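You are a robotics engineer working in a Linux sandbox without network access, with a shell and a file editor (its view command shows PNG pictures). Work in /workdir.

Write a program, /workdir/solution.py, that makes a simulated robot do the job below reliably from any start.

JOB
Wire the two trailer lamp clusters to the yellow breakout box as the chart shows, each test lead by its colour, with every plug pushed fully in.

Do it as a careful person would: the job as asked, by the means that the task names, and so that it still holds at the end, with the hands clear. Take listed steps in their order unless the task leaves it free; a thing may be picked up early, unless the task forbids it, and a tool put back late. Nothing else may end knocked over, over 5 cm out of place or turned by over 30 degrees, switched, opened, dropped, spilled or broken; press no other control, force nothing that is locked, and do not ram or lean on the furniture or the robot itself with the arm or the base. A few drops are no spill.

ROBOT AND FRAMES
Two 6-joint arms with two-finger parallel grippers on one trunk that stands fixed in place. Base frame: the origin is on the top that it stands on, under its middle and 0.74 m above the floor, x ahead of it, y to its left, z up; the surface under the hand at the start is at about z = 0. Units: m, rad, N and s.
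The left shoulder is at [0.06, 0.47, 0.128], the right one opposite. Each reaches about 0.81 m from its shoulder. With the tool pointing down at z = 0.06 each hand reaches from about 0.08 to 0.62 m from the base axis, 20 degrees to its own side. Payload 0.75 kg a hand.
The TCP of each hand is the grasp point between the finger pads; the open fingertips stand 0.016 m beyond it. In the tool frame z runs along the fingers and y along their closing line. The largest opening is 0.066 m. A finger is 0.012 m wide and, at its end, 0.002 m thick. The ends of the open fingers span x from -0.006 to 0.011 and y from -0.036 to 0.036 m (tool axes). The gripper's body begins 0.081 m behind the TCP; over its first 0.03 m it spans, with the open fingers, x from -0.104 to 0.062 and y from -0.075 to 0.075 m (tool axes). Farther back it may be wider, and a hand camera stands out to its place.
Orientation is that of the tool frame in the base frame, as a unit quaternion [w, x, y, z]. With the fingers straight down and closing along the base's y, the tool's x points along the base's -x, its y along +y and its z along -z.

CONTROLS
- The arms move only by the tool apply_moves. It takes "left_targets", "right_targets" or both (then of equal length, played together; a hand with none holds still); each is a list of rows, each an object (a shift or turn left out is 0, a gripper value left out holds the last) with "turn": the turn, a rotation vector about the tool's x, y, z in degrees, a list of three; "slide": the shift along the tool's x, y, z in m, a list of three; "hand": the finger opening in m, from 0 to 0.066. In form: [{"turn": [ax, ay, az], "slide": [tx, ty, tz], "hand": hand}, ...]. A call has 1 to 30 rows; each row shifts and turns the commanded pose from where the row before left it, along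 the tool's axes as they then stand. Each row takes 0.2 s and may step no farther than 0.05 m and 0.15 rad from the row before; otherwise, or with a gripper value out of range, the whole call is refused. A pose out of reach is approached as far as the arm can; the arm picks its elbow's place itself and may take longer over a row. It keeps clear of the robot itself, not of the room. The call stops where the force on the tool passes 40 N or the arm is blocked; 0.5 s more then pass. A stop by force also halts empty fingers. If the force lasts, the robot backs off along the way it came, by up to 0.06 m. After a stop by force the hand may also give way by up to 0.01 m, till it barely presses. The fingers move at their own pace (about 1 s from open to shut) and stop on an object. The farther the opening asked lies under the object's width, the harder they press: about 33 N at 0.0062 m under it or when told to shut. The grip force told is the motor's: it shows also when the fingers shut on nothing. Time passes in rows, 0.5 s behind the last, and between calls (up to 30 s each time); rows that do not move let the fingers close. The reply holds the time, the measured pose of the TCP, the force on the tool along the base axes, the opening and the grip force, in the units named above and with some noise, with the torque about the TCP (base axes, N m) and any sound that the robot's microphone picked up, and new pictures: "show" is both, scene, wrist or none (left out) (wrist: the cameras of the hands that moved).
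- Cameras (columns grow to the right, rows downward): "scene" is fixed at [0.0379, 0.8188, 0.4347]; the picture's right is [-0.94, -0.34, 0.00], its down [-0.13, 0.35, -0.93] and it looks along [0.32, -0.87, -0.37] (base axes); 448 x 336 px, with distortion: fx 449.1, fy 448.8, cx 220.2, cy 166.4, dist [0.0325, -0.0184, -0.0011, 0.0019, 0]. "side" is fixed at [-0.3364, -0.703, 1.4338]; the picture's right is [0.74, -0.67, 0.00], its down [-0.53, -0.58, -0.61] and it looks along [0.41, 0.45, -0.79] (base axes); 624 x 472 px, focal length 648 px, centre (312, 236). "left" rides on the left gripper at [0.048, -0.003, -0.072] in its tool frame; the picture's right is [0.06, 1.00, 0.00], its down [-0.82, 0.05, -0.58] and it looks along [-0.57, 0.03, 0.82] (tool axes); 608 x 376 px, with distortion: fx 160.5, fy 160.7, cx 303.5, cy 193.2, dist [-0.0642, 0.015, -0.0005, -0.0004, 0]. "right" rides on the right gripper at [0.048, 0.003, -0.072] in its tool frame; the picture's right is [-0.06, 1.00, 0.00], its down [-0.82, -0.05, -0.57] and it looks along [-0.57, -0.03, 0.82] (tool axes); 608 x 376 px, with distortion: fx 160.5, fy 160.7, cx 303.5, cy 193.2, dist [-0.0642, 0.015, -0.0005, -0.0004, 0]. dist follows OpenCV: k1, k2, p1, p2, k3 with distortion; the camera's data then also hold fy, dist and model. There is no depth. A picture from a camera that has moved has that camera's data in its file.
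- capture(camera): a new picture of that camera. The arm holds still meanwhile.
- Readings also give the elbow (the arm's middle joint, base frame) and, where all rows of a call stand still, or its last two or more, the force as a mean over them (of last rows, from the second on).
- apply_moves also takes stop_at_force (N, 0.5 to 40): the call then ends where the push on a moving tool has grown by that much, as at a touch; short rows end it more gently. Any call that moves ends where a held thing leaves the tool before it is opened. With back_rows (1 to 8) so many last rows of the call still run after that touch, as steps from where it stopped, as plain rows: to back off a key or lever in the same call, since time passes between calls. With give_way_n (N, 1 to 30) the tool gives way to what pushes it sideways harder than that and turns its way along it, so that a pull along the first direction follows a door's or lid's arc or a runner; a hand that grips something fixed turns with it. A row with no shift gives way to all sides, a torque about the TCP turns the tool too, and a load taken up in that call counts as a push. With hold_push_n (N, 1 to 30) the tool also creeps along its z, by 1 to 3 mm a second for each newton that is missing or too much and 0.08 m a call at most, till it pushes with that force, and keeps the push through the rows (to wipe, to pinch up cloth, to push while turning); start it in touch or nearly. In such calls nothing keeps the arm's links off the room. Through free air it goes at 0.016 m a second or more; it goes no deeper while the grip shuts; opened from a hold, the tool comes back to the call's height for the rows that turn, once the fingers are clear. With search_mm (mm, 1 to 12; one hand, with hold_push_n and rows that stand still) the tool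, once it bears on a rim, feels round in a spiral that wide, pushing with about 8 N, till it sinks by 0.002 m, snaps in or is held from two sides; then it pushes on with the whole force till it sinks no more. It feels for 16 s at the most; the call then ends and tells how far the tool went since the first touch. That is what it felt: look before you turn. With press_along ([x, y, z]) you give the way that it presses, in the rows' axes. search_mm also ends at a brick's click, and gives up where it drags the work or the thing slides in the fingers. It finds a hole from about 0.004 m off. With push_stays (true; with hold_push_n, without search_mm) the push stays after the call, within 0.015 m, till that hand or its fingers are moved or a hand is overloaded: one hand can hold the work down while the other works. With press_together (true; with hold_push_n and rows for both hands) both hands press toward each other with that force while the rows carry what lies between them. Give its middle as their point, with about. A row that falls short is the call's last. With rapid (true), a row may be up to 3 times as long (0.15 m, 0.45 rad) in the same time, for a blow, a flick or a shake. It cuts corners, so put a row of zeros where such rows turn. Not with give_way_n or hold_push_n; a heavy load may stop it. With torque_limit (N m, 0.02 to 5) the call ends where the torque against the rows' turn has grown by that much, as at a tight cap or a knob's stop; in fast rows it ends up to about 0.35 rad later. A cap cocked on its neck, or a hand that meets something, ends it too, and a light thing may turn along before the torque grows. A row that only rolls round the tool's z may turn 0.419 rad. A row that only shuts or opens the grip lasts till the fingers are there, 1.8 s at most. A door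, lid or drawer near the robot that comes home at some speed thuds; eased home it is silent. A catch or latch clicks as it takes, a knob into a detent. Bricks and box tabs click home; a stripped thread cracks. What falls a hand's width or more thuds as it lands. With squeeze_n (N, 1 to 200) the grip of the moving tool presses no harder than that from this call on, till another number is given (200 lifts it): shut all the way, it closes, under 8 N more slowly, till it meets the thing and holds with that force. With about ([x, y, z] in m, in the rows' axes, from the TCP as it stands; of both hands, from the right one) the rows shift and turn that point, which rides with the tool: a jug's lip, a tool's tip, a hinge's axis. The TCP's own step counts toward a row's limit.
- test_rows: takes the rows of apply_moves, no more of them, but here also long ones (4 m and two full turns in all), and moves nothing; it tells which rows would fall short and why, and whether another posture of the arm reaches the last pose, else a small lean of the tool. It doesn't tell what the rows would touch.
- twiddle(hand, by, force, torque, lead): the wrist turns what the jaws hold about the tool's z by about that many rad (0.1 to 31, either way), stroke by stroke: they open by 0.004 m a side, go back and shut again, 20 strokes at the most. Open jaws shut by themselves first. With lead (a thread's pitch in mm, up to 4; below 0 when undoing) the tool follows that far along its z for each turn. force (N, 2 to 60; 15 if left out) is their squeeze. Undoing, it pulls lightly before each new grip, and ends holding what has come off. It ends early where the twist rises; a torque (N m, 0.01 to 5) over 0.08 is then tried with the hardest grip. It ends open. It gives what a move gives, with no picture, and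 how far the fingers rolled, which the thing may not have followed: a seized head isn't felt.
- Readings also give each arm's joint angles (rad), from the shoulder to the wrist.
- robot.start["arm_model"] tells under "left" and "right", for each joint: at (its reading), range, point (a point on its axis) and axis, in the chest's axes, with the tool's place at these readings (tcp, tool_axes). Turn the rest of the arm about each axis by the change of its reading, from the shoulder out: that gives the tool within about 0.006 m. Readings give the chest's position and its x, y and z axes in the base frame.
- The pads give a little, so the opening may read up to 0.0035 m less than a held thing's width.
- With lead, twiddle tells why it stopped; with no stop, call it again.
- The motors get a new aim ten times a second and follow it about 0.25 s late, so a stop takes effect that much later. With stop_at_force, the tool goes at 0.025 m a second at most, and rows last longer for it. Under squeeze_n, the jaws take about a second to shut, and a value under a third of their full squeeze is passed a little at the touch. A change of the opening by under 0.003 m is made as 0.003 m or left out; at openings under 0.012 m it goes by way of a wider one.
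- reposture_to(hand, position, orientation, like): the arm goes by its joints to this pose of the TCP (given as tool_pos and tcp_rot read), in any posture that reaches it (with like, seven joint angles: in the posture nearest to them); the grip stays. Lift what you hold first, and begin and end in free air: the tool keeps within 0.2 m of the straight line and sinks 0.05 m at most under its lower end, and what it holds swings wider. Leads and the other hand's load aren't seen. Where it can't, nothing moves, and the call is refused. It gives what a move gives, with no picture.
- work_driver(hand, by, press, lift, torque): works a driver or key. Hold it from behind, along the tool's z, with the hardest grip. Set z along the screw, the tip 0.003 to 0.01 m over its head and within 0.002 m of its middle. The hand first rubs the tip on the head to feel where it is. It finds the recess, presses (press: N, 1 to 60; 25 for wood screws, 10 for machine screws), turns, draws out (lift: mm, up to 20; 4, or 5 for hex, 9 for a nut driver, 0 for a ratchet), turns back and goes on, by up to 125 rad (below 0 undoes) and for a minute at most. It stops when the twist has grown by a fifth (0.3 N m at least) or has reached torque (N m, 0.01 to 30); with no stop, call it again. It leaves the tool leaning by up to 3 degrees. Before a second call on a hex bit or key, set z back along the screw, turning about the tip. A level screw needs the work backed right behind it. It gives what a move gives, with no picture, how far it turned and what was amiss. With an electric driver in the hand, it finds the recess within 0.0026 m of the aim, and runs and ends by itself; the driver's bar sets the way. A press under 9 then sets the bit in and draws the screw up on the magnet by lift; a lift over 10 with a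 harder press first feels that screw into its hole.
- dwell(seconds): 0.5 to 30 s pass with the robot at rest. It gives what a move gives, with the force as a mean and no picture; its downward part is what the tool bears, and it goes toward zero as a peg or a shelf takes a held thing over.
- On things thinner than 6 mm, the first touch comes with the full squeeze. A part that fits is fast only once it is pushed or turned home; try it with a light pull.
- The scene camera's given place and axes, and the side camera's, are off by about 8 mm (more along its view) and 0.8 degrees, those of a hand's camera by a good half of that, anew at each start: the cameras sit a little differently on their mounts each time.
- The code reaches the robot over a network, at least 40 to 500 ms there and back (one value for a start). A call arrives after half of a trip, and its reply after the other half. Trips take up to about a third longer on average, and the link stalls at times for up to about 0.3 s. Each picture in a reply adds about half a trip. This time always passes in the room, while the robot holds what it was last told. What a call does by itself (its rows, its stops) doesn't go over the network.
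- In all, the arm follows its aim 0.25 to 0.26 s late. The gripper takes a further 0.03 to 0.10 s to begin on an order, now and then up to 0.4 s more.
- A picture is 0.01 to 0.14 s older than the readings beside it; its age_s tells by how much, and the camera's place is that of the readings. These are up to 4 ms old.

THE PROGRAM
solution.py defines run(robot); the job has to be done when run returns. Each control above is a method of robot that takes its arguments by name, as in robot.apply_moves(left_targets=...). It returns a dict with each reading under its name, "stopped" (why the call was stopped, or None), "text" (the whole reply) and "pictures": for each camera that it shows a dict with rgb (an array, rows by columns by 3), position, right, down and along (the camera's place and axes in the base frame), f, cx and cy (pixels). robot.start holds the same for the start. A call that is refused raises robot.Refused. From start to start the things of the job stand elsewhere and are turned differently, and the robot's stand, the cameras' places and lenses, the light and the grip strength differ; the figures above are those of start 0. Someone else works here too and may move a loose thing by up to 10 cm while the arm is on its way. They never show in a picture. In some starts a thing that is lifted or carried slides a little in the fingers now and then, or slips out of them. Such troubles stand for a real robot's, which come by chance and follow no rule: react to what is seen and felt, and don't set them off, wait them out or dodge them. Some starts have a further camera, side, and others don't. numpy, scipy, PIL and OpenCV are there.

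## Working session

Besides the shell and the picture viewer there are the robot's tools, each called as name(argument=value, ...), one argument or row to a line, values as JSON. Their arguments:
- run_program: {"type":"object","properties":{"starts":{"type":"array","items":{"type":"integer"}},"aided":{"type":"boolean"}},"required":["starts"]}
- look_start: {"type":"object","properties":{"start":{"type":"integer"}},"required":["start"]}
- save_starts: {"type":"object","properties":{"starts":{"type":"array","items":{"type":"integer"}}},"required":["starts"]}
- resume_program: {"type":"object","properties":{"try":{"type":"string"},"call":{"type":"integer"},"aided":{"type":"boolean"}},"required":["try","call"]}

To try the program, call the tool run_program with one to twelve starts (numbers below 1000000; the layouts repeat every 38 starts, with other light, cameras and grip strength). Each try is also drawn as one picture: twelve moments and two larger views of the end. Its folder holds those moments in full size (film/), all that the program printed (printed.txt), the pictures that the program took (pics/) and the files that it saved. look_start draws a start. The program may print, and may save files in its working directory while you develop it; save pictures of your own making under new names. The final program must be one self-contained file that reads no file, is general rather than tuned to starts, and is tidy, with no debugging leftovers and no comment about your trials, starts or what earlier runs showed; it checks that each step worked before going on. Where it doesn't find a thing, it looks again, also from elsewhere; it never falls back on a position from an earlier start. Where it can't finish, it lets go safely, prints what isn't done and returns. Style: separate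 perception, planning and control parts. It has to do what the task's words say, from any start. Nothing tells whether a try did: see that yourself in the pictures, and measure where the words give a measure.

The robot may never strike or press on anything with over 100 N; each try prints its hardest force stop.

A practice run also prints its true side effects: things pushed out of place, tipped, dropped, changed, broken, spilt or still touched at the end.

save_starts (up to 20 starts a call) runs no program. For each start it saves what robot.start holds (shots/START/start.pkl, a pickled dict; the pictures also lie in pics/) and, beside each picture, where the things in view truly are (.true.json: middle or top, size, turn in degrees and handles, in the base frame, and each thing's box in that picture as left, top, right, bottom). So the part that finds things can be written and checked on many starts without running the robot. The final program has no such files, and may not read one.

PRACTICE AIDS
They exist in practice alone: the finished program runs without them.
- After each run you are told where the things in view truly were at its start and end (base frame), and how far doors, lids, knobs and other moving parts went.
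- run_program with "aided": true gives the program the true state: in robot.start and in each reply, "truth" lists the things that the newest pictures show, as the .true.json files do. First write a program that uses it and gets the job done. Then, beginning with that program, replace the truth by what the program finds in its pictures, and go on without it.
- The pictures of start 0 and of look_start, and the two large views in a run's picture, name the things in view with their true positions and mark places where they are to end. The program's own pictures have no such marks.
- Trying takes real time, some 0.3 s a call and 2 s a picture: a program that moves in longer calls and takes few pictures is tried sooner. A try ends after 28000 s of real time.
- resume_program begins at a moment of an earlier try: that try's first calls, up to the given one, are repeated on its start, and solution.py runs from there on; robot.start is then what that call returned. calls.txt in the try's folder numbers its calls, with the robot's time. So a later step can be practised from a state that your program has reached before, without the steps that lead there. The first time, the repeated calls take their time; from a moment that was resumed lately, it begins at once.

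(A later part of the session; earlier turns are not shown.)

View /workdir/runs/029_start20/film.png

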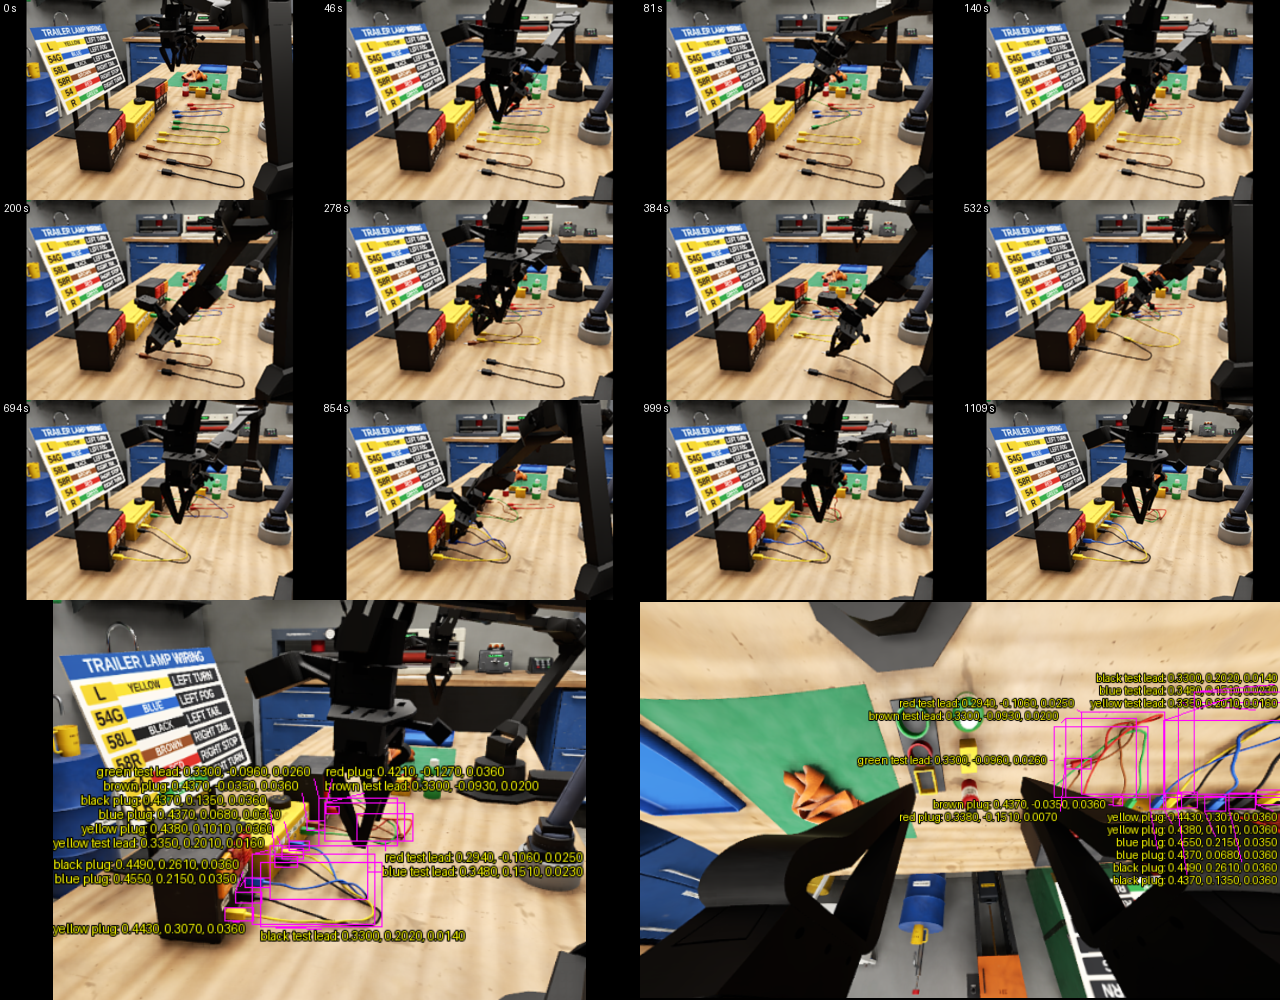

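```bash
cd /workdir/runs/029_start20; grep -v "plugs\|search\|mount" notes.txt | cut -c1-170 | sed -n 1,260p
```

```text
9 t30 calibrated 137 131 ((0.464,0.266,8.28),(0.454,0.054,0.388),(0.456,-0.156,-5.61))
11 t40 STEP green right (right,TURN) (0.352,-0.021) 8 (30,0,0) (-0,24) 1.67 0
12 t46 hover (0.923,(-0.5,1),-1)
19 t54 down (1.61,2.27,2.27)
21 t55 grip 11.8
29 t61 hold 11.8 (-3.16,-4.15)
31 t64 locate 6 (1.76,-0.114,-0.055) -0.0201
33 t66 near 2 (0.45,-1.18,-1.95)
38 t70 aim 3.5 (0.00924,0.0938,-0.187) (0.152,0.321,0.0906)
43 t75 push -2.9 3:-2.8 6:-2.4 6:3.9 6:10.4 SNAP
50 t97 STEP green right (box,R) (0.345,0.022) 46 (30,0,0) (-0,-24) -4 0
51 t105 hover (0.913,(0.5,5),2)
58 t113 down (-0.826,0.501,-0.0681)
60 t114 grip 11.8
63 t118 hold 11.8 (-2.48,-2.34)
65 t121 locate 10 (0.564,-0.39,0.0303) 0.157
67 t123 near 1 (-0.0739,-0.00789,-1.3)
71 t126 aim 4 (0.00383,-0.403,0.278) (-0.0141,0.283,0.292)
76 t131 push -3.1 3:-3.1 6:-3.0 6:-3.1 6:-3.1 MISS
82 t136 hold 11.8 (-2.62,-2.37)
84 t139 locate 10 (-0.0632,-0.208,0.0505) 0.034
86 t141 near 2 (-0.029,0.158,-1.28)
93 t147 aim 2.5 (-0.000631,0.0624,-1.03) (0.158,0.174,0.0673)
98 t152 push -3.2 3:-3.2 6:-3.2 6:-3.3 6:-3.2 MISS
104 t157 hold 11.8 (-2.57,-2.4)
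106 t160 locate 8 (-0.598,0.179,0.372) -0.169
108 t162 near 2 (-0.0242,0.117,-1.51)
112 t165 aim 4 (0.00386,-0.54,0.231) (-0.118,0.0307,0.398)
123 t178 push -1.5 3:-1.5 6:1.0 6:5.6 6:6.2 8:7.1 8:7.4 9:8.3 10:9.0 10:9.7 10:10.6 SNAP
128 t189 STEP brown left (box,58R) (0.392,0.241) -5 (38,0,0) (0,24) 1.6 0
129 t196 hover (0.884,(4.5,1.5),0)
136 t203 down (0.141,0.224,0.453)
138 t205 grip 11.8
149 t214 hold 11.8 (-3,-0.206)
151 t216 locate 7 (0.225,0.997,-0.318) -0.0958
154 t219 near 1 (0.045,2.12,1.12)
161 t224 aim 2.5 (-0.0029,0.529,-3.43) (-0.133,0.273,-0.557)
176 t244 push -2.7 3:-2.2 6:-0.3 6:3.4 6:3.7 8:7.1 8:5.8 9:8.0 10:7.0 10:8.6 10:7.4 11:9.6 12:8.5 12:11.0 12:9.9 SNAP
181 t254 STEP brown right (right,TAIL) (0.391,0.16) 25 (38,20,0) (-0,-24) -3.42 0.0115
182 t260 hover (0.667,(2,4.5),-2)
183 t261 MISHAP the brown plug was not where it could be gripped
185 t268 STEP brown right (right,TAIL) (0.392,0.16) 24 (38,40,0) (-0,-24) -1.22 0.00418
186 t274 hover (0.619,(-0.5,4),-1)
193 t281 down (0.243,0.292,-0.636)
195 t283 grip 11.8
204 t292 hold 11.8 (3.73,-1.89)
206 t294 locate 7 (-0.917,-0.185,-0.0103) 0.0781
209 t297 near 0 (0,0,0)
214 t301 aim 3.5 (0.0232,0.239,-0.103) (-0.0222,0.533,0.152)
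231 t322 push -1.0 3:0.9 6:3.5 6:4.2 6:4.6 8:4.8 8:5.4 9:5.5 10:6.2 10:6.5 10:7.2 11:7.5 12:8.4 12:9.0 12:9.7 13:10.4 14:11.5 SNAP
237 t333 STEP black left (box,58L) (0.301,0.247) 1 (30,0,0) (0,-24) 0.539 0
238 t338 hover (0.887,(3.5,1.5),-1)
245 t345 down (-0.777,0.403,-0.0185)
247 t347 grip 11.8
253 t352 hold 11.8 (10.7,-5.89)
254 t353 hold 11.8 (11.3,-6.16)
261 t361 MISHAP the black plug is not held well
263 t368 STEP black left (box,58L) (0.273,0.246) 0 (30,0,0) (0,-24) -4 0
264 t373 hover (0.876,(3.5,1.5),-1)
271 t380 down (0.148,-0.184,-0.481)
273 t382 grip 11.8
280 t387 hold 11.8 (9.25,-4.43)
281 t389 hold 11.8 (-1.09,0.754)
283 t392 locate 8 (0.114,-0.223,0.296) 0.0243
285 t394 near 2 (0.113,-0.24,0.153)
290 t398 aim 3.5 (0.00318,-0.538,-0.113) (-0.441,-0.0771,-0.278)
303 t414 push 0.5 3:1.0 6:1.8 6:3.9 6:6.8 8:6.0 8:7.9 9:7.3 10:8.5 10:8.5 10:9.7 11:9.4 12:11.0 SNAP
308 t425 STEP black left (left,TAIL) (0.293,0.291) 62 (30,0,0) (0,-24) -4 0
309 t430 hover (0.884,(1.5,-3.5),1)
316 t437 down (0.498,-0.809,-0.0821)
318 t439 grip 11.8
323 t445 hold 11.8 (1.09,-1.2)
325 t448 locate 6 (0.196,-0.105,-0.168) 0.0448
327 t450 near 2 (0.115,-0.418,0.793)
332 t454 aim 3.5 (-0.0389,0.266,-0.00425) (-0.351,0.307,0.221)
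340 t463 push 0.6 3:1.5 6:2.0 6:4.9 6:9.2 8:8.8 8:12.8 9:13.0 SNAP
346 t474 STEP yellow left (left,TURN) (0.387,0.11) 3 (30,0,0) (0,-24) 0.0627 0.00313
347 t479 hover (0.825,(3.5,0.5),1)
354 t487 down (-0.709,-6.2,10.6)
356 t488 grip 11.7
364 t494 hold 11.7 None
365 t496 hold 11.7 None
372 t504 MISHAP the yellow plug is not held well
374 t511 STEP yellow left (box,L) (0.357,0.089) 4 (30,0,0) (0,24) -4 0
375 t517 hover (0.72,(2.5,1),0)
382 t524 down (4.79,0.331,-1.01)
384 t526 grip 11.8
388 t530 hold 11.8 (-6.21,0.974)
390 t532 locate 5 (0.0833,-0.123,-0.344) -0.0272
392 t535 near 1 (0.0586,-0.43,1.14)
396 t538 aim 4 (0.00322,-0.593,0.0509) (-0.222,0.000679,-0.283)
404 t548 push -0.4 3:1.9 6:3.0 6:8.2 6:7.6 8:10.6 8:10.1 9:13.5 SNAP
410 t558 STEP yellow left (left,TURN) (0.374,0.137) -14 (30,0,0) (0,-24) -3.85 0.00731
411 t563 hover (0.813,(1.5,-0.5),0)
418 t570 down (-1.44,0.707,0.367)
420 t572 grip 11.8
428 t578 hold 11.8 (-2.94,0.243)
430 t581 locate 4 (1.9,-0.636,-1.05) 0.567
432 t583 near 1 (0.076,0.519,0.972)
439 t588 aim 2.5 (0.267,-1.7,-1.24) (-0.196,0.775,-0.242)
444 t594 push -4.8 3:-4.8 6:-4.9 6:-5.6 6:-4.7 MISS
450 t599 hold 11.8 (-2.13,-1.23)
452 t602 locate 5 (-0.475,-0.222,-1.01) 0.0865
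454 t604 near 2 (0.00549,1.05,1.19)
459 t608 aim 3.5 (-0.0268,0.17,0.458) (-0.123,0.288,0.0361)
464 t613 push -3.2 3:-3.2 6:-3.3 6:-3.9 6:-3.0 MISS
468 t616 hold 11.8 (-4.71,1.1)
470 t619 locate 5 (0.415,-0.162,-1.16) 0.113
472 t622 near 2 (0.0684,0.869,1.69)
479 t627 aim 2.5 (0.0312,-0.195,-1.83) (0.101,1.02,-0.361)
486 t635 push -1.2 3:0.2 6:1.1 6:1.6 6:4.1 8:4.6 8:7.7 SNAP
491 t644 STEP blue right (box,54G) (0.379,-0.129) 27 (30,0,0) (-10,-32) 1.74 0.0784
492 t648 hover (0.892,(2,5),-2)
499 t656 down (0.618,-0.217,-0.194)
501 t658 grip 12
509 t666 MISHAP a cord is caught
513 t672 refind right (0,0) (-15.2,-12.6)
515 t679 STEP blue right (box,54G) (0.357,-0.143) 19 (30,0,0) (-10,-32) -2.2 0.0815
516 t682 hover (0.832,(1.5,2),2)
523 t690 down (1.19,1,1.34)
525 t692 grip 11.8
537 t703 MISHAP a cord is caught
539 t708 STEP blue right (box,54G) (0.351,-0.087) 16 (30,0,0) (-10,-32) -0.11 0.111
540 t711 hover (0.583,(-2.5,1.5),3)
547 t722 down (-1.25,-0.326,1.02)
549 t724 grip 11.8
562 t737 MISHAP a cord is caught
567 t750 STEP blue right (box,54G) (0.325,-0.144) 4 (30,0,0) (-10,-32) -0.0637 0.188
568 t754 hover (0.887,(3.5,1.5),-1)
575 t761 down (0.629,0.13,-0.191)
577 t763 grip 11.8
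586 t770 hold 11.8 (-4.14,-1.2)
588 t773 locate 4 (-0.611,-0.835,0.581) 0.277
590 t775 near 1 (-0.0882,0.159,-1.11)
594 t778 aim 4 (0.00314,-0.306,-0.485) (-0.273,0.118,-0.0649)
611 t798 push -1.8 3:-1.9 6:-1.9 6:-2.0 6:2.7 8:4.3 8:4.7 9:4.7 10:5.3 10:5.5 10:6.7 11:7.0 12:7.8 12:8.4 12:9.4 13:10.1 14:11.8 SNAP
616 t807 STEP blue left (left,FOG) (0.28,-0.121) -79 (30,0,0) (0,-24) -3.25 0.0376
617 t811 hover (0.921,(6,-1),0)
624 t818 down (-1.43,-0.673,1.19)
626 t820 grip 11.8
635 t829 hold 11.8 (-6.98,-1.48)
637 t832 locate 4 (-1.5,1.05,-0.501) -0.737
639 t834 near 0 (0,0,0)
643 t837 aim 4 (-0.0405,0.276,-0.193) (-0.0925,-0.258,-0.181)
648 t842 push -2.9 3:-2.8 6:-2.9 6:-3.5 6:-2.4 MISS
654 t847 hold 11.8 (-6.98,-1.48)
656 t850 locate 4 (0.0164,0.166,0.0969) 0.0287
658 t852 near 0 (0,0,0)
665 t858 aim 2.5 (0.0475,-0.322,-0.445) (-0.0964,0.209,0.0305)
677 t872 push -2.1 3:-2.1 6:-2.1 6:2.0 6:4.9 8:4.9 8:6.5 9:6.3 10:7.7 10:7.7 10:9.0 11:8.9 SNAP
682 t881 STEP red right (right,STOP) (0.335,-0.232) 25 (30,0,0) (-0,24) 1 0.0502
683 t884 hover (0.87,(-1.5,0.5),-1)
690 t891 down (-1.2,-1.27,-0.709)
692 t893 grip 11.8
698 t899 hold 11.8 (0.845,-1.42)
700 t902 locate 3 (2.19,-0.584,-0.288) 1.02
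702 t904 near 3 (-1.08,0.832,-1.08)
706 t907 aim 4 (-0.0311,0.344,-0.407) (-0.202,-0.151,-0.0367)
713 t915 push 0.5 3:1.0 6:2.0 6:5.6 6:8.4 8:9.7 8:12.5 SNAP
718 t922 STEP red right (box,54) (0.34,-0.196) -79 (30,0,0) (-0,-24) -2.54 0.0731
719 t926 hover (0.802,(-4,-4.5),-1)
726 t934 down (0.145,1.26,2.85)
728 t936 grip 11.8
736 t943 hold 11.8 (1.16,-5.46)
737 t944 hold 11.8 (0.756,-5.24)
744 t954 MISHAP the red plug is not held well
746 t960 STEP red right (box,54) (0.334,-0.17) -85 (30,0,0) (-0,-24) -2.52 0.0742
747 t964 hover None
748 t964 MISHAP the red plug was not where it could be gripped
750 t970 STEP red left (box,54) (0.336,-0.173) -85 (38,0,0) (0,24) 1.44 0.0721
751 t974 hover None
752 t976 MISHAP the red plug was not where it could be gripped
754 t981 STEP red right (box,54) (0.337,-0.172) -83 (30,20,0) (-0,-24) 4.4 0.102
755 t985 hover (0.632,(-3.5,-2.5),6)
762 t992 down (0.763,0.364,1.95)
764 t994 grip 11.8
771 t1000 hold 11.8 (34.8,-20.1)
772 t1002 hold 11.8 (34.5,-19.9)
779 t1010 MISHAP the red plug is not held well
781 t1015 STEP red left (box,54) (0.339,-0.14) -84 (30,0,0) (0,24) -1.43 0.129
782 t1019 hover (0.588,(-2,-13.5),64)
783 t1020 MISHAP the red plug was not where it could be gripped
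785 t1025 STEP red left (box,54) (0.339,-0.14) -83 (38,0,0) (0,24) 0.591 0.13
786 t1029 hover (0.502,(2,-23),160)
787 t1031 MISHAP the red plug was not where it could be gripped
789 t1036 STEP red left (box,54) (0.338,-0.141) -85 (30,20,0) (0,24) 2.73 0.119
790 t1040 hover None
791 t1041 MISHAP the red plug was not where it could be gripped
793 t1046 STEP red left (box,54) (0.339,-0.141) -84 (38,20,0) (0,24) 4.92 0.129
794 t1049 hover (0.574,(7,-16.5),60)
795 t1050 MISHAP the red plug was not where it could be gripped
799 t1059 STEP red left (box,54) (0.338,-0.135) -85 (30,40,0) (0,24) 6.7 0.1
800 t1063 hover (0.656,(11.5,-9.5),-14)
801 t1065 hover (0.553,(-5,-2),6)
808 t1073 down (0.193,0.568,1.24)
810 t1075 grip 5.3
813 t1078 MISHAP the grip on the red plug is not clean
```

View /workdir/runs/029_start2/film.png

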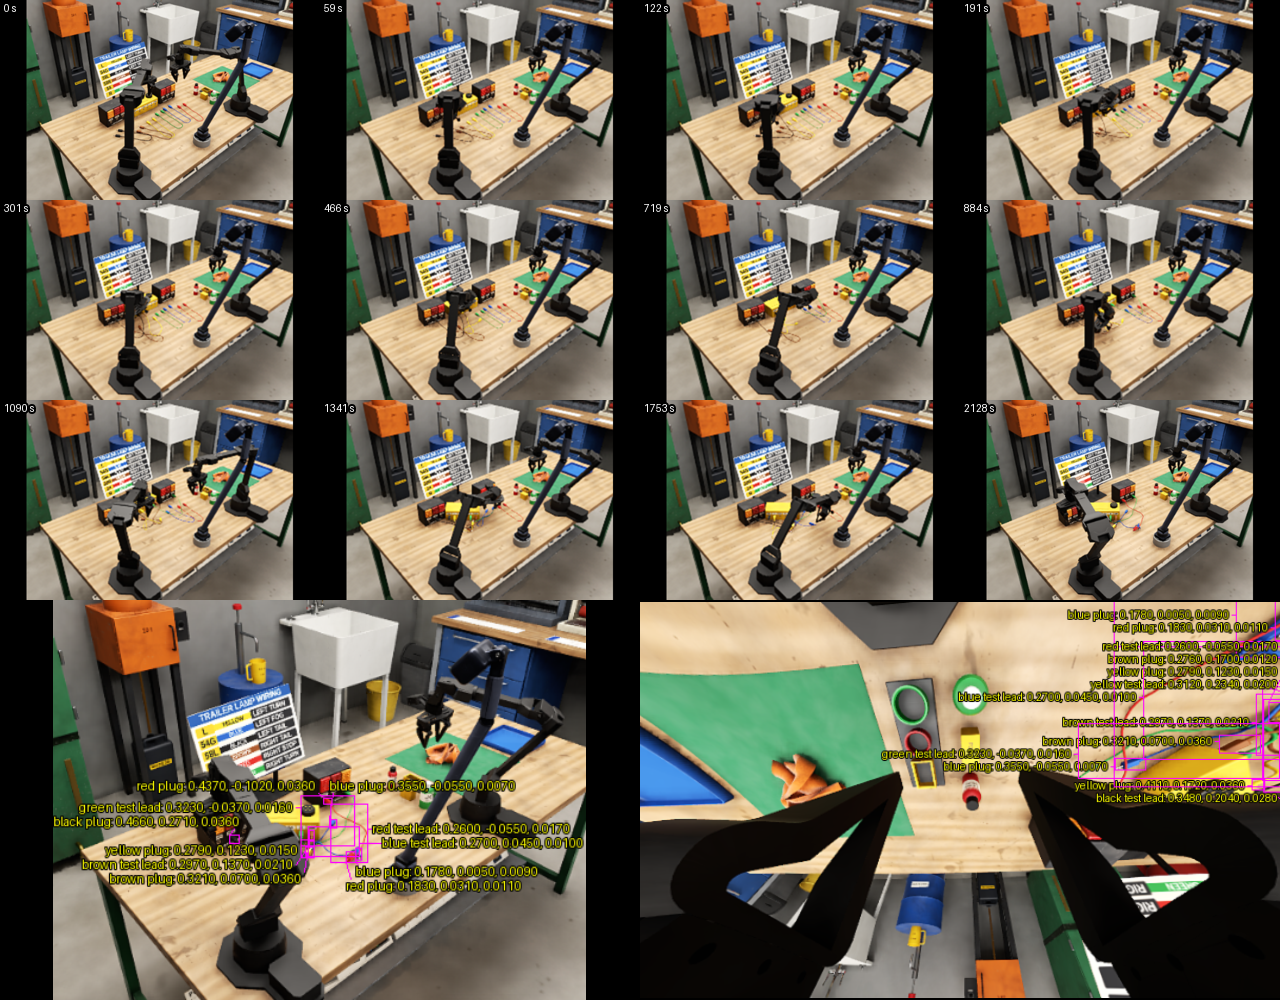

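```bash
cd /workdir/runs/029_start2; grep -v "plugs\|search\|mount\| hover (\|locate" notes.txt | cut -c1-140 | sed -n 1,200p
```

```text
9 t31 calibrated 142 136 ((0.457,0.271,2.44),(0.435,0.0586,0.123),(0.444,-0.151,0.591))
11 t40 STEP black left (box,58L) (0.382,0.304) 39 (30,0,0) (0,-24) 2.85 0
19 t55 down (-1.72,0.9,-1.11)
21 t57 grip 12.1
29 t64 hold 12.1 (-0.766,0.361)
34 t70 near 0 (0,0,0)
38 t73 aim 4 (-1.57e-05,0.19,-0.0584) (0.132,0.305,0.355)
43 t78 push -2.4 3:-2.4 6:-2.3 6:-2.2 6:-2.3 MISS
49 t84 hold 12.1 (-0.766,0.361)
54 t89 near 0 (0,0,0)
58 t93 aim 4 (-0.000495,0.166,-0.495) (0.0288,0.203,-0.325)
66 t103 push -1.8 3:-1.7 6:-1.6 6:3.9 6:7.4 8:8.6 8:9.6 9:10.9 SNAP
72 t115 STEP black left (left,TAIL) (0.35,0.343) 40 (30,0,0) (0,-24) -4 0
80 t130 down (-0.29,-0.406,0.227)
82 t132 grip 12.1
87 t137 hold 12.1 (-0.906,-0.323)
92 t142 near 2 (0.146,-0.933,1.17)
97 t147 aim 3.5 (0.00616,-0.14,0.422) (-0.172,0.135,0.079)
108 t161 push -1.7 3:-1.7 6:-1.6 6:3.0 6:7.2 8:7.2 8:8.4 9:8.6 10:10.1 10:10.4 10:12.1 SNAP
113 t172 STEP yellow left (left,TURN) (0.33,0.122) 4 (30,0,0) (0,-24) 1.79 0
121 t185 down (-2.35,1.66,-1.3)
123 t187 grip 12.1
132 t195 hold 12.1 (-4.28,3.87)
137 t200 near 2 (0.0872,0.212,1.45)
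144 t206 aim 2.5 (0.0539,-1,-2.22) (0.127,0.955,-0.629)
150 t213 push -4.7 3:-4.0 6:-3.4 6:-0.8 6:9.6 8:19.3 MISS
174 t246 hold 12.1 (-12.1,7.52)
175 t247 hold 12.1 (-11.9,7.31)
179 t253 STOPPED stopped in row 1 (left hand): the force on the tool passed its limit at 40 N (the readings are from after the stop); the co
181 t254 MISHAP stopped in row 1 (left hand): the force on the tool passed its limit at 40 N (the readings are from after the stop); the com
185 t265 STEP yellow left (box,L) (0.297,0.082) -52 (30,0,0) (0,24) -4 0
193 t279 down (-1.36,-2.85,1.48)
195 t281 grip 12.1
198 t285 hold 12.1 (-6.19,-1.26)
203 t290 near 0 (0,0,0)
208 t295 aim 3.5 (-0.000262,0.0779,-0.439) (-0.0443,0.412,0.153)
222 t313 push 0.2 3:4.3 6:5.7 6:13.1 6:12.9 8:15.0 8:14.7 9:15.7 10:15.4 10:16.8 10:16.5 11:17.5 12:17.5 12:19.4 MISS
240 t336 hold 12.1 (-12.7,2.12)
241 t338 hold 12.1 (-12.9,2.32)
247 t346 MISHAP the yellow plug is not held well
249 t354 STEP yellow left (box,L) (0.341,0.062) -44 (30,0,0) (0,24) -4 0
257 t368 down (-0.365,-0.693,0.55)
259 t370 grip 12.1
262 t374 hold 12.1 (-8.95,1.51)
263 t376 hold 12.1 (-8.77,1.32)
269 t383 MISHAP the yellow plug is not held well
271 t391 STEP yellow left (box,L) (0.318,0.086) -45 (30,20,0) (0,24) -1.65 0
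279 t406 down (-1.37,0.745,-1.39)
281 t408 grip 12.1
284 t412 hold 12.1 (-6.13,2.78)
289 t417 near 0 (0,0,0)
293 t421 aim 4 (-0.000872,0.248,0.409) (-0.463,0.194,-0.126)
298 t426 push -2.6 3:-2.5 6:-2.5 6:-2.0 6:-2.3 MISS
304 t432 hold 12.1 (-6.01,2.62)
309 t437 near 0 (0,0,0)
313 t441 aim 4 (0.00049,-0.385,0.0887) (-0.399,0.325,-0.213)
318 t446 push -2.7 3:-2.6 6:-2.5 6:-2.2 6:-2.7 MISS
324 t452 hold 12.1 (-6.01,2.62)
329 t457 near 0 (0,0,0)
333 t461 aim 4 (2.64e-05,0.195,-0.289) (0.0186,0.0898,-0.376)
346 t478 push -0.5 3:0.8 6:3.6 6:7.4 6:6.8 8:8.0 8:7.9 9:9.2 10:9.0 10:10.7 10:11.3 11:14.6 12:14.9 SNAP
351 t489 STEP yellow left (left,TURN) (0.306,0.0445) -71 (30,0,0) (0,-24) -4 0
359 t503 down (-2.8,-3.22,0.115)
361 t505 grip 12.1
372 t516 hold 12.1 (-4.31,2.91)
381 t527 MISHAP the left unit was not where it had been
383 t535 STEP yellow left (left,TURN) (0.291,0.0715) -69 (30,20,0) (0,-24) -1.65 0
391 t549 down (-1.28,0.524,-0.337)
393 t551 grip 12.1
403 t560 hold 12.1 (-10.9,0.124)
404 t561 hold 12.1 (-10.9,0.0963)
410 t569 MISHAP the yellow plug is not held well
412 t577 STEP yellow left (left,TURN) (0.285,0.1) -70 (30,20,0) (0,-24) -1.65 0
415 t587 MISHAP the yellow plug was not where it could be gripped
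417 t595 STEP yellow left (left,TURN) (0.284,0.0995) -70 (30,-20,0) (0,-24) 0.349 0
420 t607 MISHAP the yellow plug was not where it could be gripped
422 t615 STEP yellow left (left,TURN) (0.284,0.0995) -70 (38,-20,0) (0,-24) 2.35 0
425 t629 MISHAP the yellow plug was not where it could be gripped
427 t637 STEP green right (right,TURN) (0.363,-0.0295) 2 (30,0,0) (-0,24) 3.08 0
435 t651 down (0.768,0.874,1.73)
437 t653 grip 12.1
445 t660 hold 12.1 (-3.16,-1.51)
449 t665 near 1 (0.077,0.13,0.819)
453 t668 aim 4 (0.000354,-0.0896,-0.108) (-0.0502,0.2,0.0177)
465 t684 push -1.5 3:-1.5 6:-0.9 6:4.5 6:6.3 8:7.3 8:7.9 9:8.6 10:8.7 10:9.3 10:9.9 11:10.8 SNAP
471 t695 STEP green left (box,R) (0.364,0.0151) 38 (30,0,0) (0,24) -4 0
479 t708 down (-2.24,-1.95,-2.78)
481 t710 grip 12.1
486 t715 hold 12.1 (1.74,1.98)
491 t721 near 0 (0,0,0)
495 t724 aim 4 (0.00269,0.246,-0.105) (0.306,0.268,-0.422)
506 t739 push -0.2 3:0.3 6:0.4 6:8.6 6:9.1 8:10.2 8:10.8 9:11.8 10:12.2 10:13.6 10:14.0 SNAP
511 t749 STEP brown left (box,58R) (0.344,0.259) 40 (30,0,0) (0,24) 2.23 0
519 t762 down (0.108,-1.18,0.776)
521 t764 grip 12.1
532 t773 hold 12.1 (-3.46,0.993)
537 t779 near 0 (0,0,0)
541 t782 aim 4 (0.000298,0.0546,0.647) (0.323,0.308,0.000254)
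558 t805 push -0.5 3:-0.5 6:-0.4 6:0.3 6:2.7 8:3.6 8:3.7 9:4.5 10:5.3 10:7.1 10:8.0 11:11.0 12:12.5 12:15.0 12:15.7 13:18.7 14:19.7 MISS
568 t818 hold 12.1 (-6.11,2.24)
573 t824 near 0 (0,0,0)
577 t827 aim 4 (-0.00883,0.255,-0.34) (-0.0975,0.204,-0.172)
592 t847 push 1.1 3:2.6 6:3.9 6:5.6 6:5.9 8:7.6 8:7.6 9:9.6 10:10.2 10:12.1 10:12.7 11:15.5 12:15.9 12:18.7 12:19.1 MISS
600 t857 hold 12.1 (-8.08,3.71)
601 t859 hold 12.1 (-8.08,3.71)
608 t867 MISHAP the brown plug is not held well
610 t873 STEP brown left (box,58R) (0.311,0.242) 17 (30,0,0) (0,24) -1.97 0.101
618 t885 down (-0.161,-1.34,0.304)
620 t887 grip 12.1
629 t896 MISHAP a cord is caught
631 t902 STEP brown left (box,58R) (0.285,0.237) 20 (30,0,0) (0,24) -2.79 0.0606
639 t914 down (0.305,-0.156,-0.821)
641 t916 grip 12.5
652 t926 hold 12.1 (6.3,-2.12)
656 t931 near 0 (0,0,0)
660 t934 aim 4 (0.0532,-0.605,0.29) (-0.0774,0.207,-0.267)
666 t941 push 0.9 3:12.3 6:13.8 6:17.7 6:18.5 8:20.1 MISS
674 t951 hold 12.1 (-2.12,3.49)
679 t956 near 0 (0,0,0)
684 t961 aim 3.5 (0.0496,-0.633,-0.00108) (0.00441,0.156,-0.324)
698 t979 push -0.1 3:4.1 6:5.2 6:11.1 6:12.2 8:13.2 8:13.9 9:15.2 10:15.5 10:16.2 10:16.9 11:17.8 12:18.9 12:20.1 MISS
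710 t995 hold 12.1 (-6.13,6.5)
711 t996 hold 12.1 (-5.95,6.3)
718 t1005 MISHAP the brown plug is not held well
723 t1022 STEP brown left (box,58R) (0.252,0.229) 16 (38,0,0) (0,24) -4 0
731 t1034 down (-0.305,-0.55,0.643)
733 t1036 grip 12.1
745 t1046 hold 12.1 (-1.6,-0.495)
750 t1051 near 0 (0,0,0)
757 t1057 aim 2.5 (0.0221,-0.279,-0.524) (-0.117,0.0672,-0.593)
772 t1077 push 0.9 3:2.6 6:3.7 6:7.3 6:8.8 8:10.6 8:11.3 9:11.5 10:12.3 10:12.5 10:13.1 11:13.4 12:14.3 12:14.7 12:16.4 SNAP
780 t1097 STEP brown right (right,TAIL) (0.384,0.125) 52 (30,0,0) (-0,24) -2.73 0.0637
788 t1110 down (-0.597,0.593,-0.25)
790 t1112 grip 12.1
799 t1121 MISHAP a cord is caught
801 t1127 STEP brown right (right,TAIL) (0.37,0.111) 77 (38,0,0) (-0,24) -0.934 0.0533
810 t1142 down (-0.521,1.39,0.626)
812 t1143 grip 12.1
819 t1150 STOPPED stopped in row 2 (right hand): the force on the tool passed its limit at 40 N (the readings are from after the stop); the 
826 t1159 MISHAP stopped in row 2 (right hand): the force on the tool passed its limit at 40 N (the readings are from after the stop); the c
830 t1168 STEP yellow left (left,TURN) (0.339,0.0285) -33 (30,0,0) (0,-24) -0.958 0.00209
838 t1180 down (-0.34,-0.179,0.239)
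840 t1186 grip 2.7
843 t1189 MISHAP the grip on the yellow plug is not clean
845 t1195 STEP yellow left (left,TURN) (0.315,0.0164) -64 (30,0,0) (0,-24) -3.98 0.00104
853 t1207 down (-0.29,-0.0497,0.767)
855 t1209 grip 12.1
867 t1219 hold 12.1 None
869 t1224 STOPPED stopped in row 13 (left hand): the force on the tool passed its limit at 44 N (the readings are from after the stop); the 
871 t1226 MISHAP stopped in row 13 (left hand): the force on the tool passed its limit at 44 N (the readings are from after the stop); the c
875 t1232 refind left (1,0) (13.4,5.4)
876 t1235 refind box (0,0) (-65.3,78.4)
881 t1253 STEP blue left (box,54G) (0.374,-0.112) 0 (30,-40,0) (0,24) 0.761 0.00313
889 t1265 down (-0.764,-0.624,-0.122)
891 t1267 grip 12.1
903 t1277 hold 12.1 (-8.59,1.13)
904 t1278 hold 12.1 (-8.77,1.32)
910 t1286 MISHAP the blue plug is not held well
916 t1306 STEP blue left (box,54G) (0.354,-0.0631) -62 (30,40,0) (0,24) -1.8 0
918 t1315 MISHAP the blue plug was not where it could be gripped
924 t1334 STEP blue left (box,54G) (0.354,-0.0636) -62 (30,40,0) (0,24) 0.198 0
926 t1343 MISHAP the blue plug was not where it could be gripped
932 t1362 STEP blue left (box,54G) (0.344,-0.11) -63 (30,0,0) (0,24) 0.681 0.234
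940 t1374 down (0.133,-0.787,0.413)
942 t1375 grip 12.1
954 t1385 hold 12.1 (0.697,-3.88)
959 t1391 near 2 (-0.117,-0.286,-0.554)
965 t1396 aim 3 (0.0724,0.0867,-0.445) (-0.0413,-0.2,-0.0905)
987 t1426 push 1.0 3:3.7 6:7.6 6:9.1 6:10.2 8:11.4 8:11.9 9:12.3 10:12.2 10:12.9 10:12.7 11:13.5 12:13.8 12:14.9 12:15.0 13:16.0 14:16.1 14:
1000 t1443 hold 12.1 (-9.13,0.396)
1001 t1444 hold 12.1 (-9.43,0.874)
1007 t1452 MISHAP the blue plug is not held well
1013 t1472 STEP blue left (box,54G) (0.312,-0.0815) -37 (30,0,0) (0,24) -2.16 0.092
1021 t1487 down (-0.619,-0.165,2.11)
1023 t1489 grip 12.1
1035 t1499 hold 12.1 (-7.82,-1.56)
1036 t1501 hold 12.1 (-8.01,-1.29)
1042 t1509 MISHAP the blue plug is not held well
1048 t1528 STEP blue left (left,FOG) (0.27,-0.015) 0 (30,0,0) (10,32) -3.26 0
1056 t1544 down (0.855,0.93,-0.0874)
1058 t1546 grip 17.2
1062 t1550 MISHAP the grip on the blue plug is not clean
1068 t1570 STEP blue left (left,FOG) (0.268,-0.0125) 7 (30,20,0) (10,32) -0.762 0
1076 t1584 down (-0.128,0.0821,-0.829)
1078 t1586 grip 16.8
1082 t1590 MISHAP the grip on the blue plug is not clean
1088 t1610 STEP blue left (left,FOG) (0.266,-0.00872) 6 (30,-20,0) (10,32) 1.21 0
1096 t1625 down (-1.21,-0.158,-0.384)
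1098 t1627 grip 16.8
1101 t1630 MISHAP the grip on the blue plug is not clean
1107 t1650 STEP blue left (left,FOG) (0.268,-0.009) 5 (30,-40,0) (10,32) 3.57 0
1115 t1666 down (0.963,1.43,-0.507)
1117 t1668 grip 12.1
1127 t1677 hold 12.1 None
1128 t1678 hold 12.1 None
1134 t1686 MISHAP the blue plug is not held well
1140 t1706 STEP blue left (left,FOG) (0.224,0.0035) 1 (30,0,0) (10,32) -3.07 0.00418
1148 t1721 down (-5.54,-5.17,11.6)
1150 t1723 grip 0
1153 t1726 MISHAP the grip on the blue plug is not clean
```

```bash
cd /workdir/runs/029_start9; grep -v "plugs\|search\|mount\| hover (\|locate\| near \| aim " notes.txt | cut -c1-190 | sed -n 1,200p
```

```text
9 t32 calibrated 139 132 ((0.45,0.258,0.267),(0.451,0.0535,0.416),(0.464,-0.151,-7.53))
11 t42 STEP yellow left (box,L) (0.386,0.088) -19 (30,0,0) (0,24) 2 0
19 t57 down (-0.36,-0.459,-0.238)
21 t59 grip 11.8
25 t64 hold 11.8 (-5.01,0.204)
38 t79 push -2.8 3:-2.6 6:-2.6 6:-2.5 6:-2.7 MISS
44 t85 hold 11.8 (-4.29,-0.571)
57 t100 push -1.8 3:-1.8 6:-1.7 6:-0.4 6:2.0 MISS
63 t106 hold 11.8 (-8.53,2.71)
64 t107 hold 11.8 None
70 t115 MISHAP the yellow plug is not held well
72 t124 STEP yellow left (left,TURN) (0.402,0.138) -17 (30,0,0) (0,-24) -4 0
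80 t141 down (0.297,-0.442,0.076)
82 t143 grip 11.8
90 t150 hold 11.8 (-4.18,-1.03)
105 t167 push -1.9 3:-1.8 6:-1.9 6:-1.6 6:-0.8 MISS
110 t172 hold 11.8 (-12.8,4.44)
111 t174 hold 11.8 (-9.65,2.72)
117 t182 MISHAP the yellow plug is not held well
119 t191 STEP yellow left (left,TURN) (0.373,0.15) -39 (30,0,0) (0,-24) -4 0
127 t207 down (-0.0521,-0.586,1.13)
129 t209 grip 12
136 t216 hold 11.8 (-2.8,-2.87)
151 t233 push -0.8 3:-0.8 6:-0.2 6:5.2 6:10.5 8:12.0 SNAP
157 t246 STEP yellow left (box,L) (0.365,0.099) -39 (30,20,0) (0,24) -1.65 0
165 t262 down (-0.171,0.146,0.0379)
167 t264 grip 11.8
170 t268 hold 11.8 (-6.3,-3.18)
189 t291 push -1.5 3:-1.5 6:-1.4 6:2.9 6:4.7 8:8.2 8:8.2 9:12.4 SNAP
198 t323 STEP black left (left,TAIL) (0.146,0.424) -133 (30,40,0) (0,-24) 1.19 0
200 t331 MISHAP a pose was out of reach
210 t364 STEP black left (box,58L) (0.329,0.323) 27 (30,0,0) (0,-24) -0.395 0
218 t378 down (0.92,-0.313,0.576)
220 t380 grip 11.8
229 t389 hold 11.8 None
230 t390 hold 11.8 (3.82,-3.86)
248 t411 push -0.5 3:4.7 6:6.1 6:10.8 6:14.5 8:15.3 8:18.7 SNAP
257 t444 STEP black left (left,TAIL) (0.329,0.278) 34 (30,0,0) (0,-24) 0.242 0.212
258 t450 hover None
259 t451 MISHAP the black plug was not where it could be gripped
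265 t480 STEP green right (right,TURN) (0.396,-0.0035) 6 (30,0,0) (-0,24) 2 0
273 t494 down (0.492,-0.0743,0.373)
275 t496 grip 11.8
283 t504 hold 11.8 (-3.85,-2.09)
296 t519 push -2.7 3:-2.8 6:-2.8 6:-2.0 6:-1.5 MISS
302 t525 hold 11.8 (-7.73,2.13)
303 t526 hold 11.8 (-7.69,2.1)
309 t534 MISHAP the green plug is not held well
315 t563 STEP green right (right,TURN) (0.366,-0.00472) 10 (30,0,0) (-0,24) -4 0
323 t578 down (-0.58,0.134,-0.0964)
325 t580 grip 11.8
333 t587 hold 11.8 (-1.17,-1.15)
346 t602 push -3.2 3:-3.3 6:-3.2 6:-2.8 6:-2.1 MISS
352 t608 hold 12 (-6.26,4.37)
368 t626 push -3.8 3:-3.7 6:-3.7 6:-2.2 6:0.7 MISS
374 t632 hold 12 (-10.1,5.18)
375 t634 hold 12 (-10.1,5.18)
381 t642 MISHAP the green plug is not held well
387 t669 STEP green right (right,TURN) (0.332,-0.0115) 11 (30,0,0) (-0,24) -4 0
395 t684 down (-0.835,0.0387,-0.514)
397 t686 grip 11.8
405 t693 hold 11.8 (-1.43,0.173)
418 t708 push -2.9 3:-3.0 6:-3.0 6:-2.0 6:-1.1 MISS
424 t714 hold 12 (-6.29,5.29)
425 t716 hold 12 (-6.32,5.29)
431 t724 MISHAP the green plug is not held well
437 t752 STEP green right (right,TURN) (0.303,-0.0195) 12 (30,0,0) (-0,24) -4 0
445 t766 down (-0.482,0.256,0.507)
447 t768 grip 11.8
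455 t775 hold 11.8 (-2.42,-2.06)
477 t804 push -2.8 3:-2.9 6:-2.9 6:-1.6 6:3.5 8:4.7 8:4.8 9:5.7 10:6.5 10:7.3 10:8.0 11:8.9 12:9.4 12:10.3 SNAP
487 t835 STEP green right (box,R) (0.333,0.0135) 53 (30,0,0) (-0,-24) -4 0
495 t850 down (-0.695,0.496,-0.145)
497 t852 grip 11.8
500 t856 hold 11.8 (-2.66,-0.94)
516 t874 push -3.4 3:-3.4 6:-3.4 6:-3.9 6:-3.3 MISS
521 t880 hold 11.8 (-2.6,-0.983)
542 t907 push -1.8 3:-1.8 6:1.8 6:5.3 6:6.3 8:6.6 8:7.3 9:7.1 10:8.4 10:8.8 10:10.0 11:10.2 12:11.8 SNAP
547 t917 STEP black left (left,TAIL) (0.314,0.291) 53 (38,0,0) (0,-24) 1 0
555 t931 down (-0.314,-1.49,0.159)
557 t933 grip 11.8
562 t939 hold 11.8 (-4.41,-1.3)
576 t954 push -4.0 3:-3.9 6:-3.9 6:-4.2 6:-2.5 MISS
581 t960 hold 12 (0.353,0.113)
595 t975 push 1.6 3:1.8 6:1.9 6:1.6 6:2.1 MISS
600 t981 hold 11.8 (0.468,0.262)
639 t1033 push -1.0 3:2.2 6:2.5 6:2.2 6:4.9 8:4.5 8:5.8 9:5.4 10:6.2 10:5.9 10:6.6 11:6.7 12:7.1 12:7.2 12:7.5 13:7.8 14:8.5 14:8.9 14:9.1 14:9.3 14:9.8 14:10.1 14:10.4 14:10.8 14:11.3 14:11
649 t1046 hold 11.8 (-2.57,-0.798)
678 t1084 push 1.1 3:2.4 6:2.9 6:4.7 6:6.0 8:6.7 8:7.2 9:7.8 10:8.1 10:8.4 10:9.1 11:9.2 12:10.0 12:10.3 12:11.5 13:11.7 14:13.8 14:14.2 14:16.1 SNAP
684 t1095 STEP blue right (box,54G) (0.383,-0.143) 6 (30,0,0) (-10,-32) 2.17 0
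692 t1107 down (-1.03,-1.14,-0.288)
694 t1109 grip 11.8
709 t1126 MISHAP a cord is caught
711 t1131 STEP blue right (box,54G) (0.377,-0.0933) -9 (30,0,0) (-10,-32) -2.33 0
719 t1143 down (-0.255,0.716,0.869)
721 t1145 grip 11.8
728 t1152 hold 11.8 (-1.91,-1.65)
737 t1163 MISHAP the box unit was not where it had been
740 t1172 STEP blue left (box,54G) (0.349,-0.089) -19 (30,0,0) (0,24) -2.5 0
748 t1184 down (-0.55,0.468,0.448)
750 t1187 grip 11.8
758 t1194 STOPPED stopped in row 1 (left hand): the force on the tool passed its limit at 40 N (the readings are from after the stop); the commanded pose is now the measured one
765 t1204 MISHAP stopped in row 1 (left hand): the force on the tool passed its limit at 40 N (the readings are from after the stop); the commanded pose is now the measured one
769 t1210 refind right (1,0) (-6.05,23.6)
770 t1215 STEP blue right (box,54G) (0.356,-0.144) -27 (30,0,0) (-10,-32) -3.76 0.00313
778 t1227 down (-0.139,0.513,-0.638)
780 t1229 grip 11.8
789 t1237 hold 11.8 (-1.01,-0.687)
799 t1250 MISHAP the box unit was not where it had been
801 t1255 STEP blue left (box,54G) (0.329,-0.13) -30 (30,0,0) (0,24) -3.96 0.00209
809 t1269 down (-2.08,0.852,-1.4)
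811 t1271 grip 11.8
819 t1278 hold 11.8 (-1.33,0.95)
836 t1299 push 0.7 3:2.0 6:3.3 6:7.4 6:7.8 8:9.4 8:10.1 9:11.8 10:13.2 SNAP
841 t1309 STEP red right (right,STOP) (0.282,-0.199) -24 (38,0,0) (-18,-38) 0.46 0.00731
849 t1322 down (-4.1,4.81,8.66)
851 t1324 grip 0
855 t1329 MISHAP the grip on the red plug is not clean
857 t1334 STEP red right (box,54) (0.289,-0.18) -35 (30,0,0) (-0,-24) -1.39 0.023
865 t1346 down (-1.13,1.89,1.88)
867 t1348 grip 11.8
876 t1356 hold 11.8 (0.831,-4.77)
886 t1370 MISHAP the box unit was not where it had been
892 t1388 STEP red left (box,54) (0.266,-0.168) -49 (30,0,0) (0,24) -3.81 0.0094
900 t1400 down (1.12,-0.115,0.373)
902 t1402 grip 11.8
912 t1411 hold 11.8 (0.308,0.0694)
928 t1429 push -7.9 3:-7.4 6:-7.4 6:-6.5 6:-5.9 MISS
935 t1439 MISHAP a cord is caught
937 t1445 STEP red left (box,54) (0.255,-0.155) -52 (38,0,0) (0,24) -1.41 0.0115
945 t1459 down (2.17,-0.862,2.22)
947 t1461 grip 11.8
957 t1470 hold 11.8 (-6.12,-4.25)
971 t1486 push -2.3 3:-2.4 6:-2.4 6:-1.6 6:2.0 MISS
977 t1492 hold 11.8 (-11.5,-0.72)
978 t1494 hold 11.8 (-7.84,-2.17)
985 t1503 MISHAP the red plug is not held well
987 t1509 STEP red right (right,STOP) (0.224,-0.15) -45 (38,0,0) (-18,-38) -3.64 0.00209
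995 t1522 down (-1.46,1.35,4.12)
997 t1524 grip 11.8
1006 t1532 hold 11.8 (-0.425,-4.92)
1026 t1554 push -5.9 3:-5.8 6:1.2 6:2.5 6:3.6 8:4.6 8:8.2 9:10.0 SNAP
1032 t1563 STEP red left (box,54) (0.233,-0.123) -95 (30,0,0) (0,24) -3.71 0.0146
1040 t1577 down (0.555,-0.108,0.597)
1042 t1579 grip 11.8
1049 t1587 hold 11.8 (-4.8,-0.847)
1062 t1602 push -1.9 3:-1.9 6:-1.9 6:-1.2 6:2.1 MISS
1068 t1608 hold 11.8 (-7.99,2.24)
1069 t1610 hold 11.8 (-7.44,1.53)
1075 t1620 MISHAP the red plug is not held well
1077 t1627 STEP red left (box,54) (0.235,-0.085) -75 (30,0,0) (0,24) -3.87 0.00627
1085 t1640 down (-0.0821,0.892,-0.566)
1087 t1642 grip 11.8
1093 t1650 hold 11.8 (-3.28,-1.68)
1109 t1667 push -1.5 3:0.5 6:0.4 6:0.6 6:0.5 MISS
1114 t1672 hold 11.8 (-3.77,-1.33)
1136 t1701 push -0.1 3:0.2 6:0.3 6:0.7 6:4.3 8:8.3 8:9.5 9:11.7 10:11.6 10:12.2 10:12.3 11:12.8 12:12.7 12:14.2 SNAP
1142 t1712 STEP brown left (box,58R) (0.394,0.227) 1 (30,0,0) (0,24) 2.13 0.00627
1150 t1724 down (-0.432,0.185,0.748)
1152 t1727 grip 11.8
1162 t1736 hold 11.8 (-1.54,-1.1)
1180 t1758 push -1.0 3:-0.9 6:-0.9 6:-0.6 6:4.0 8:8.2 8:8.8 9:10.4 10:11.4 10:12.5 SNAP
1190 t1779 STEP blue left (left,FOG) (0.323,-0.066) -110 (30,20,0) (0,-24) 1.67 0.116
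1198 t1792 down (-0.721,-0.622,-0.927)
1200 t1794 grip 12
1209 t1804 hold 11.8 (-11.9,-2.35)
1210 t1806 hold 11.8 (-7.9,-1.6)
1216 t1815 MISHAP the blue plug is not held well
1222 t1832 STEP blue right None (0.345,-0.038) -147 (30,180,0) (0.26,0.114) -0.307 0
1230 t1844 down (0.23,0.167,-0.252)
1232 t1846 grip 11.8
1257 t1880 STEP blue left (left,FOG) (0.266,0.113) -63 (30,20,0) (0,-24) -3.61 0.00209
1265 t1892 down (0.393,0.0496,0.042)
1267 t1894 grip 12
1273 t1901 hold 11.8 (-5.44,0.514)
1286 t1916 push -2.4 3:-2.3 6:-2.4 6:-2.0 6:-1.1 MISS
1292 t1922 hold 11.8 (8.17,-5.31)
1293 t1924 hold 11.8 (0.902,-1.7)
1325 t1968 push 0.2 3:4.7 6:4.8 6:5.7 6:8.2 8:8.2 8:9.2 9:9.4 10:9.7 10:9.7 10:10.2 11:11.0 12:11.1 12:12.0 12:12.4 13:12.9 14:13.6 14:14.3 14:15.3 14:15.6 14:17.1 14:17.8 14:19.2 SNAP
1340 t2002 STEP brown left None (0.402,0.0715) 67 (30,-40,0.018) (0.32,-0.0856) 6.69 0.224
1341 t2005 hover None
1342 t2006 MISHAP the brown plug was not where it could be gripped
```

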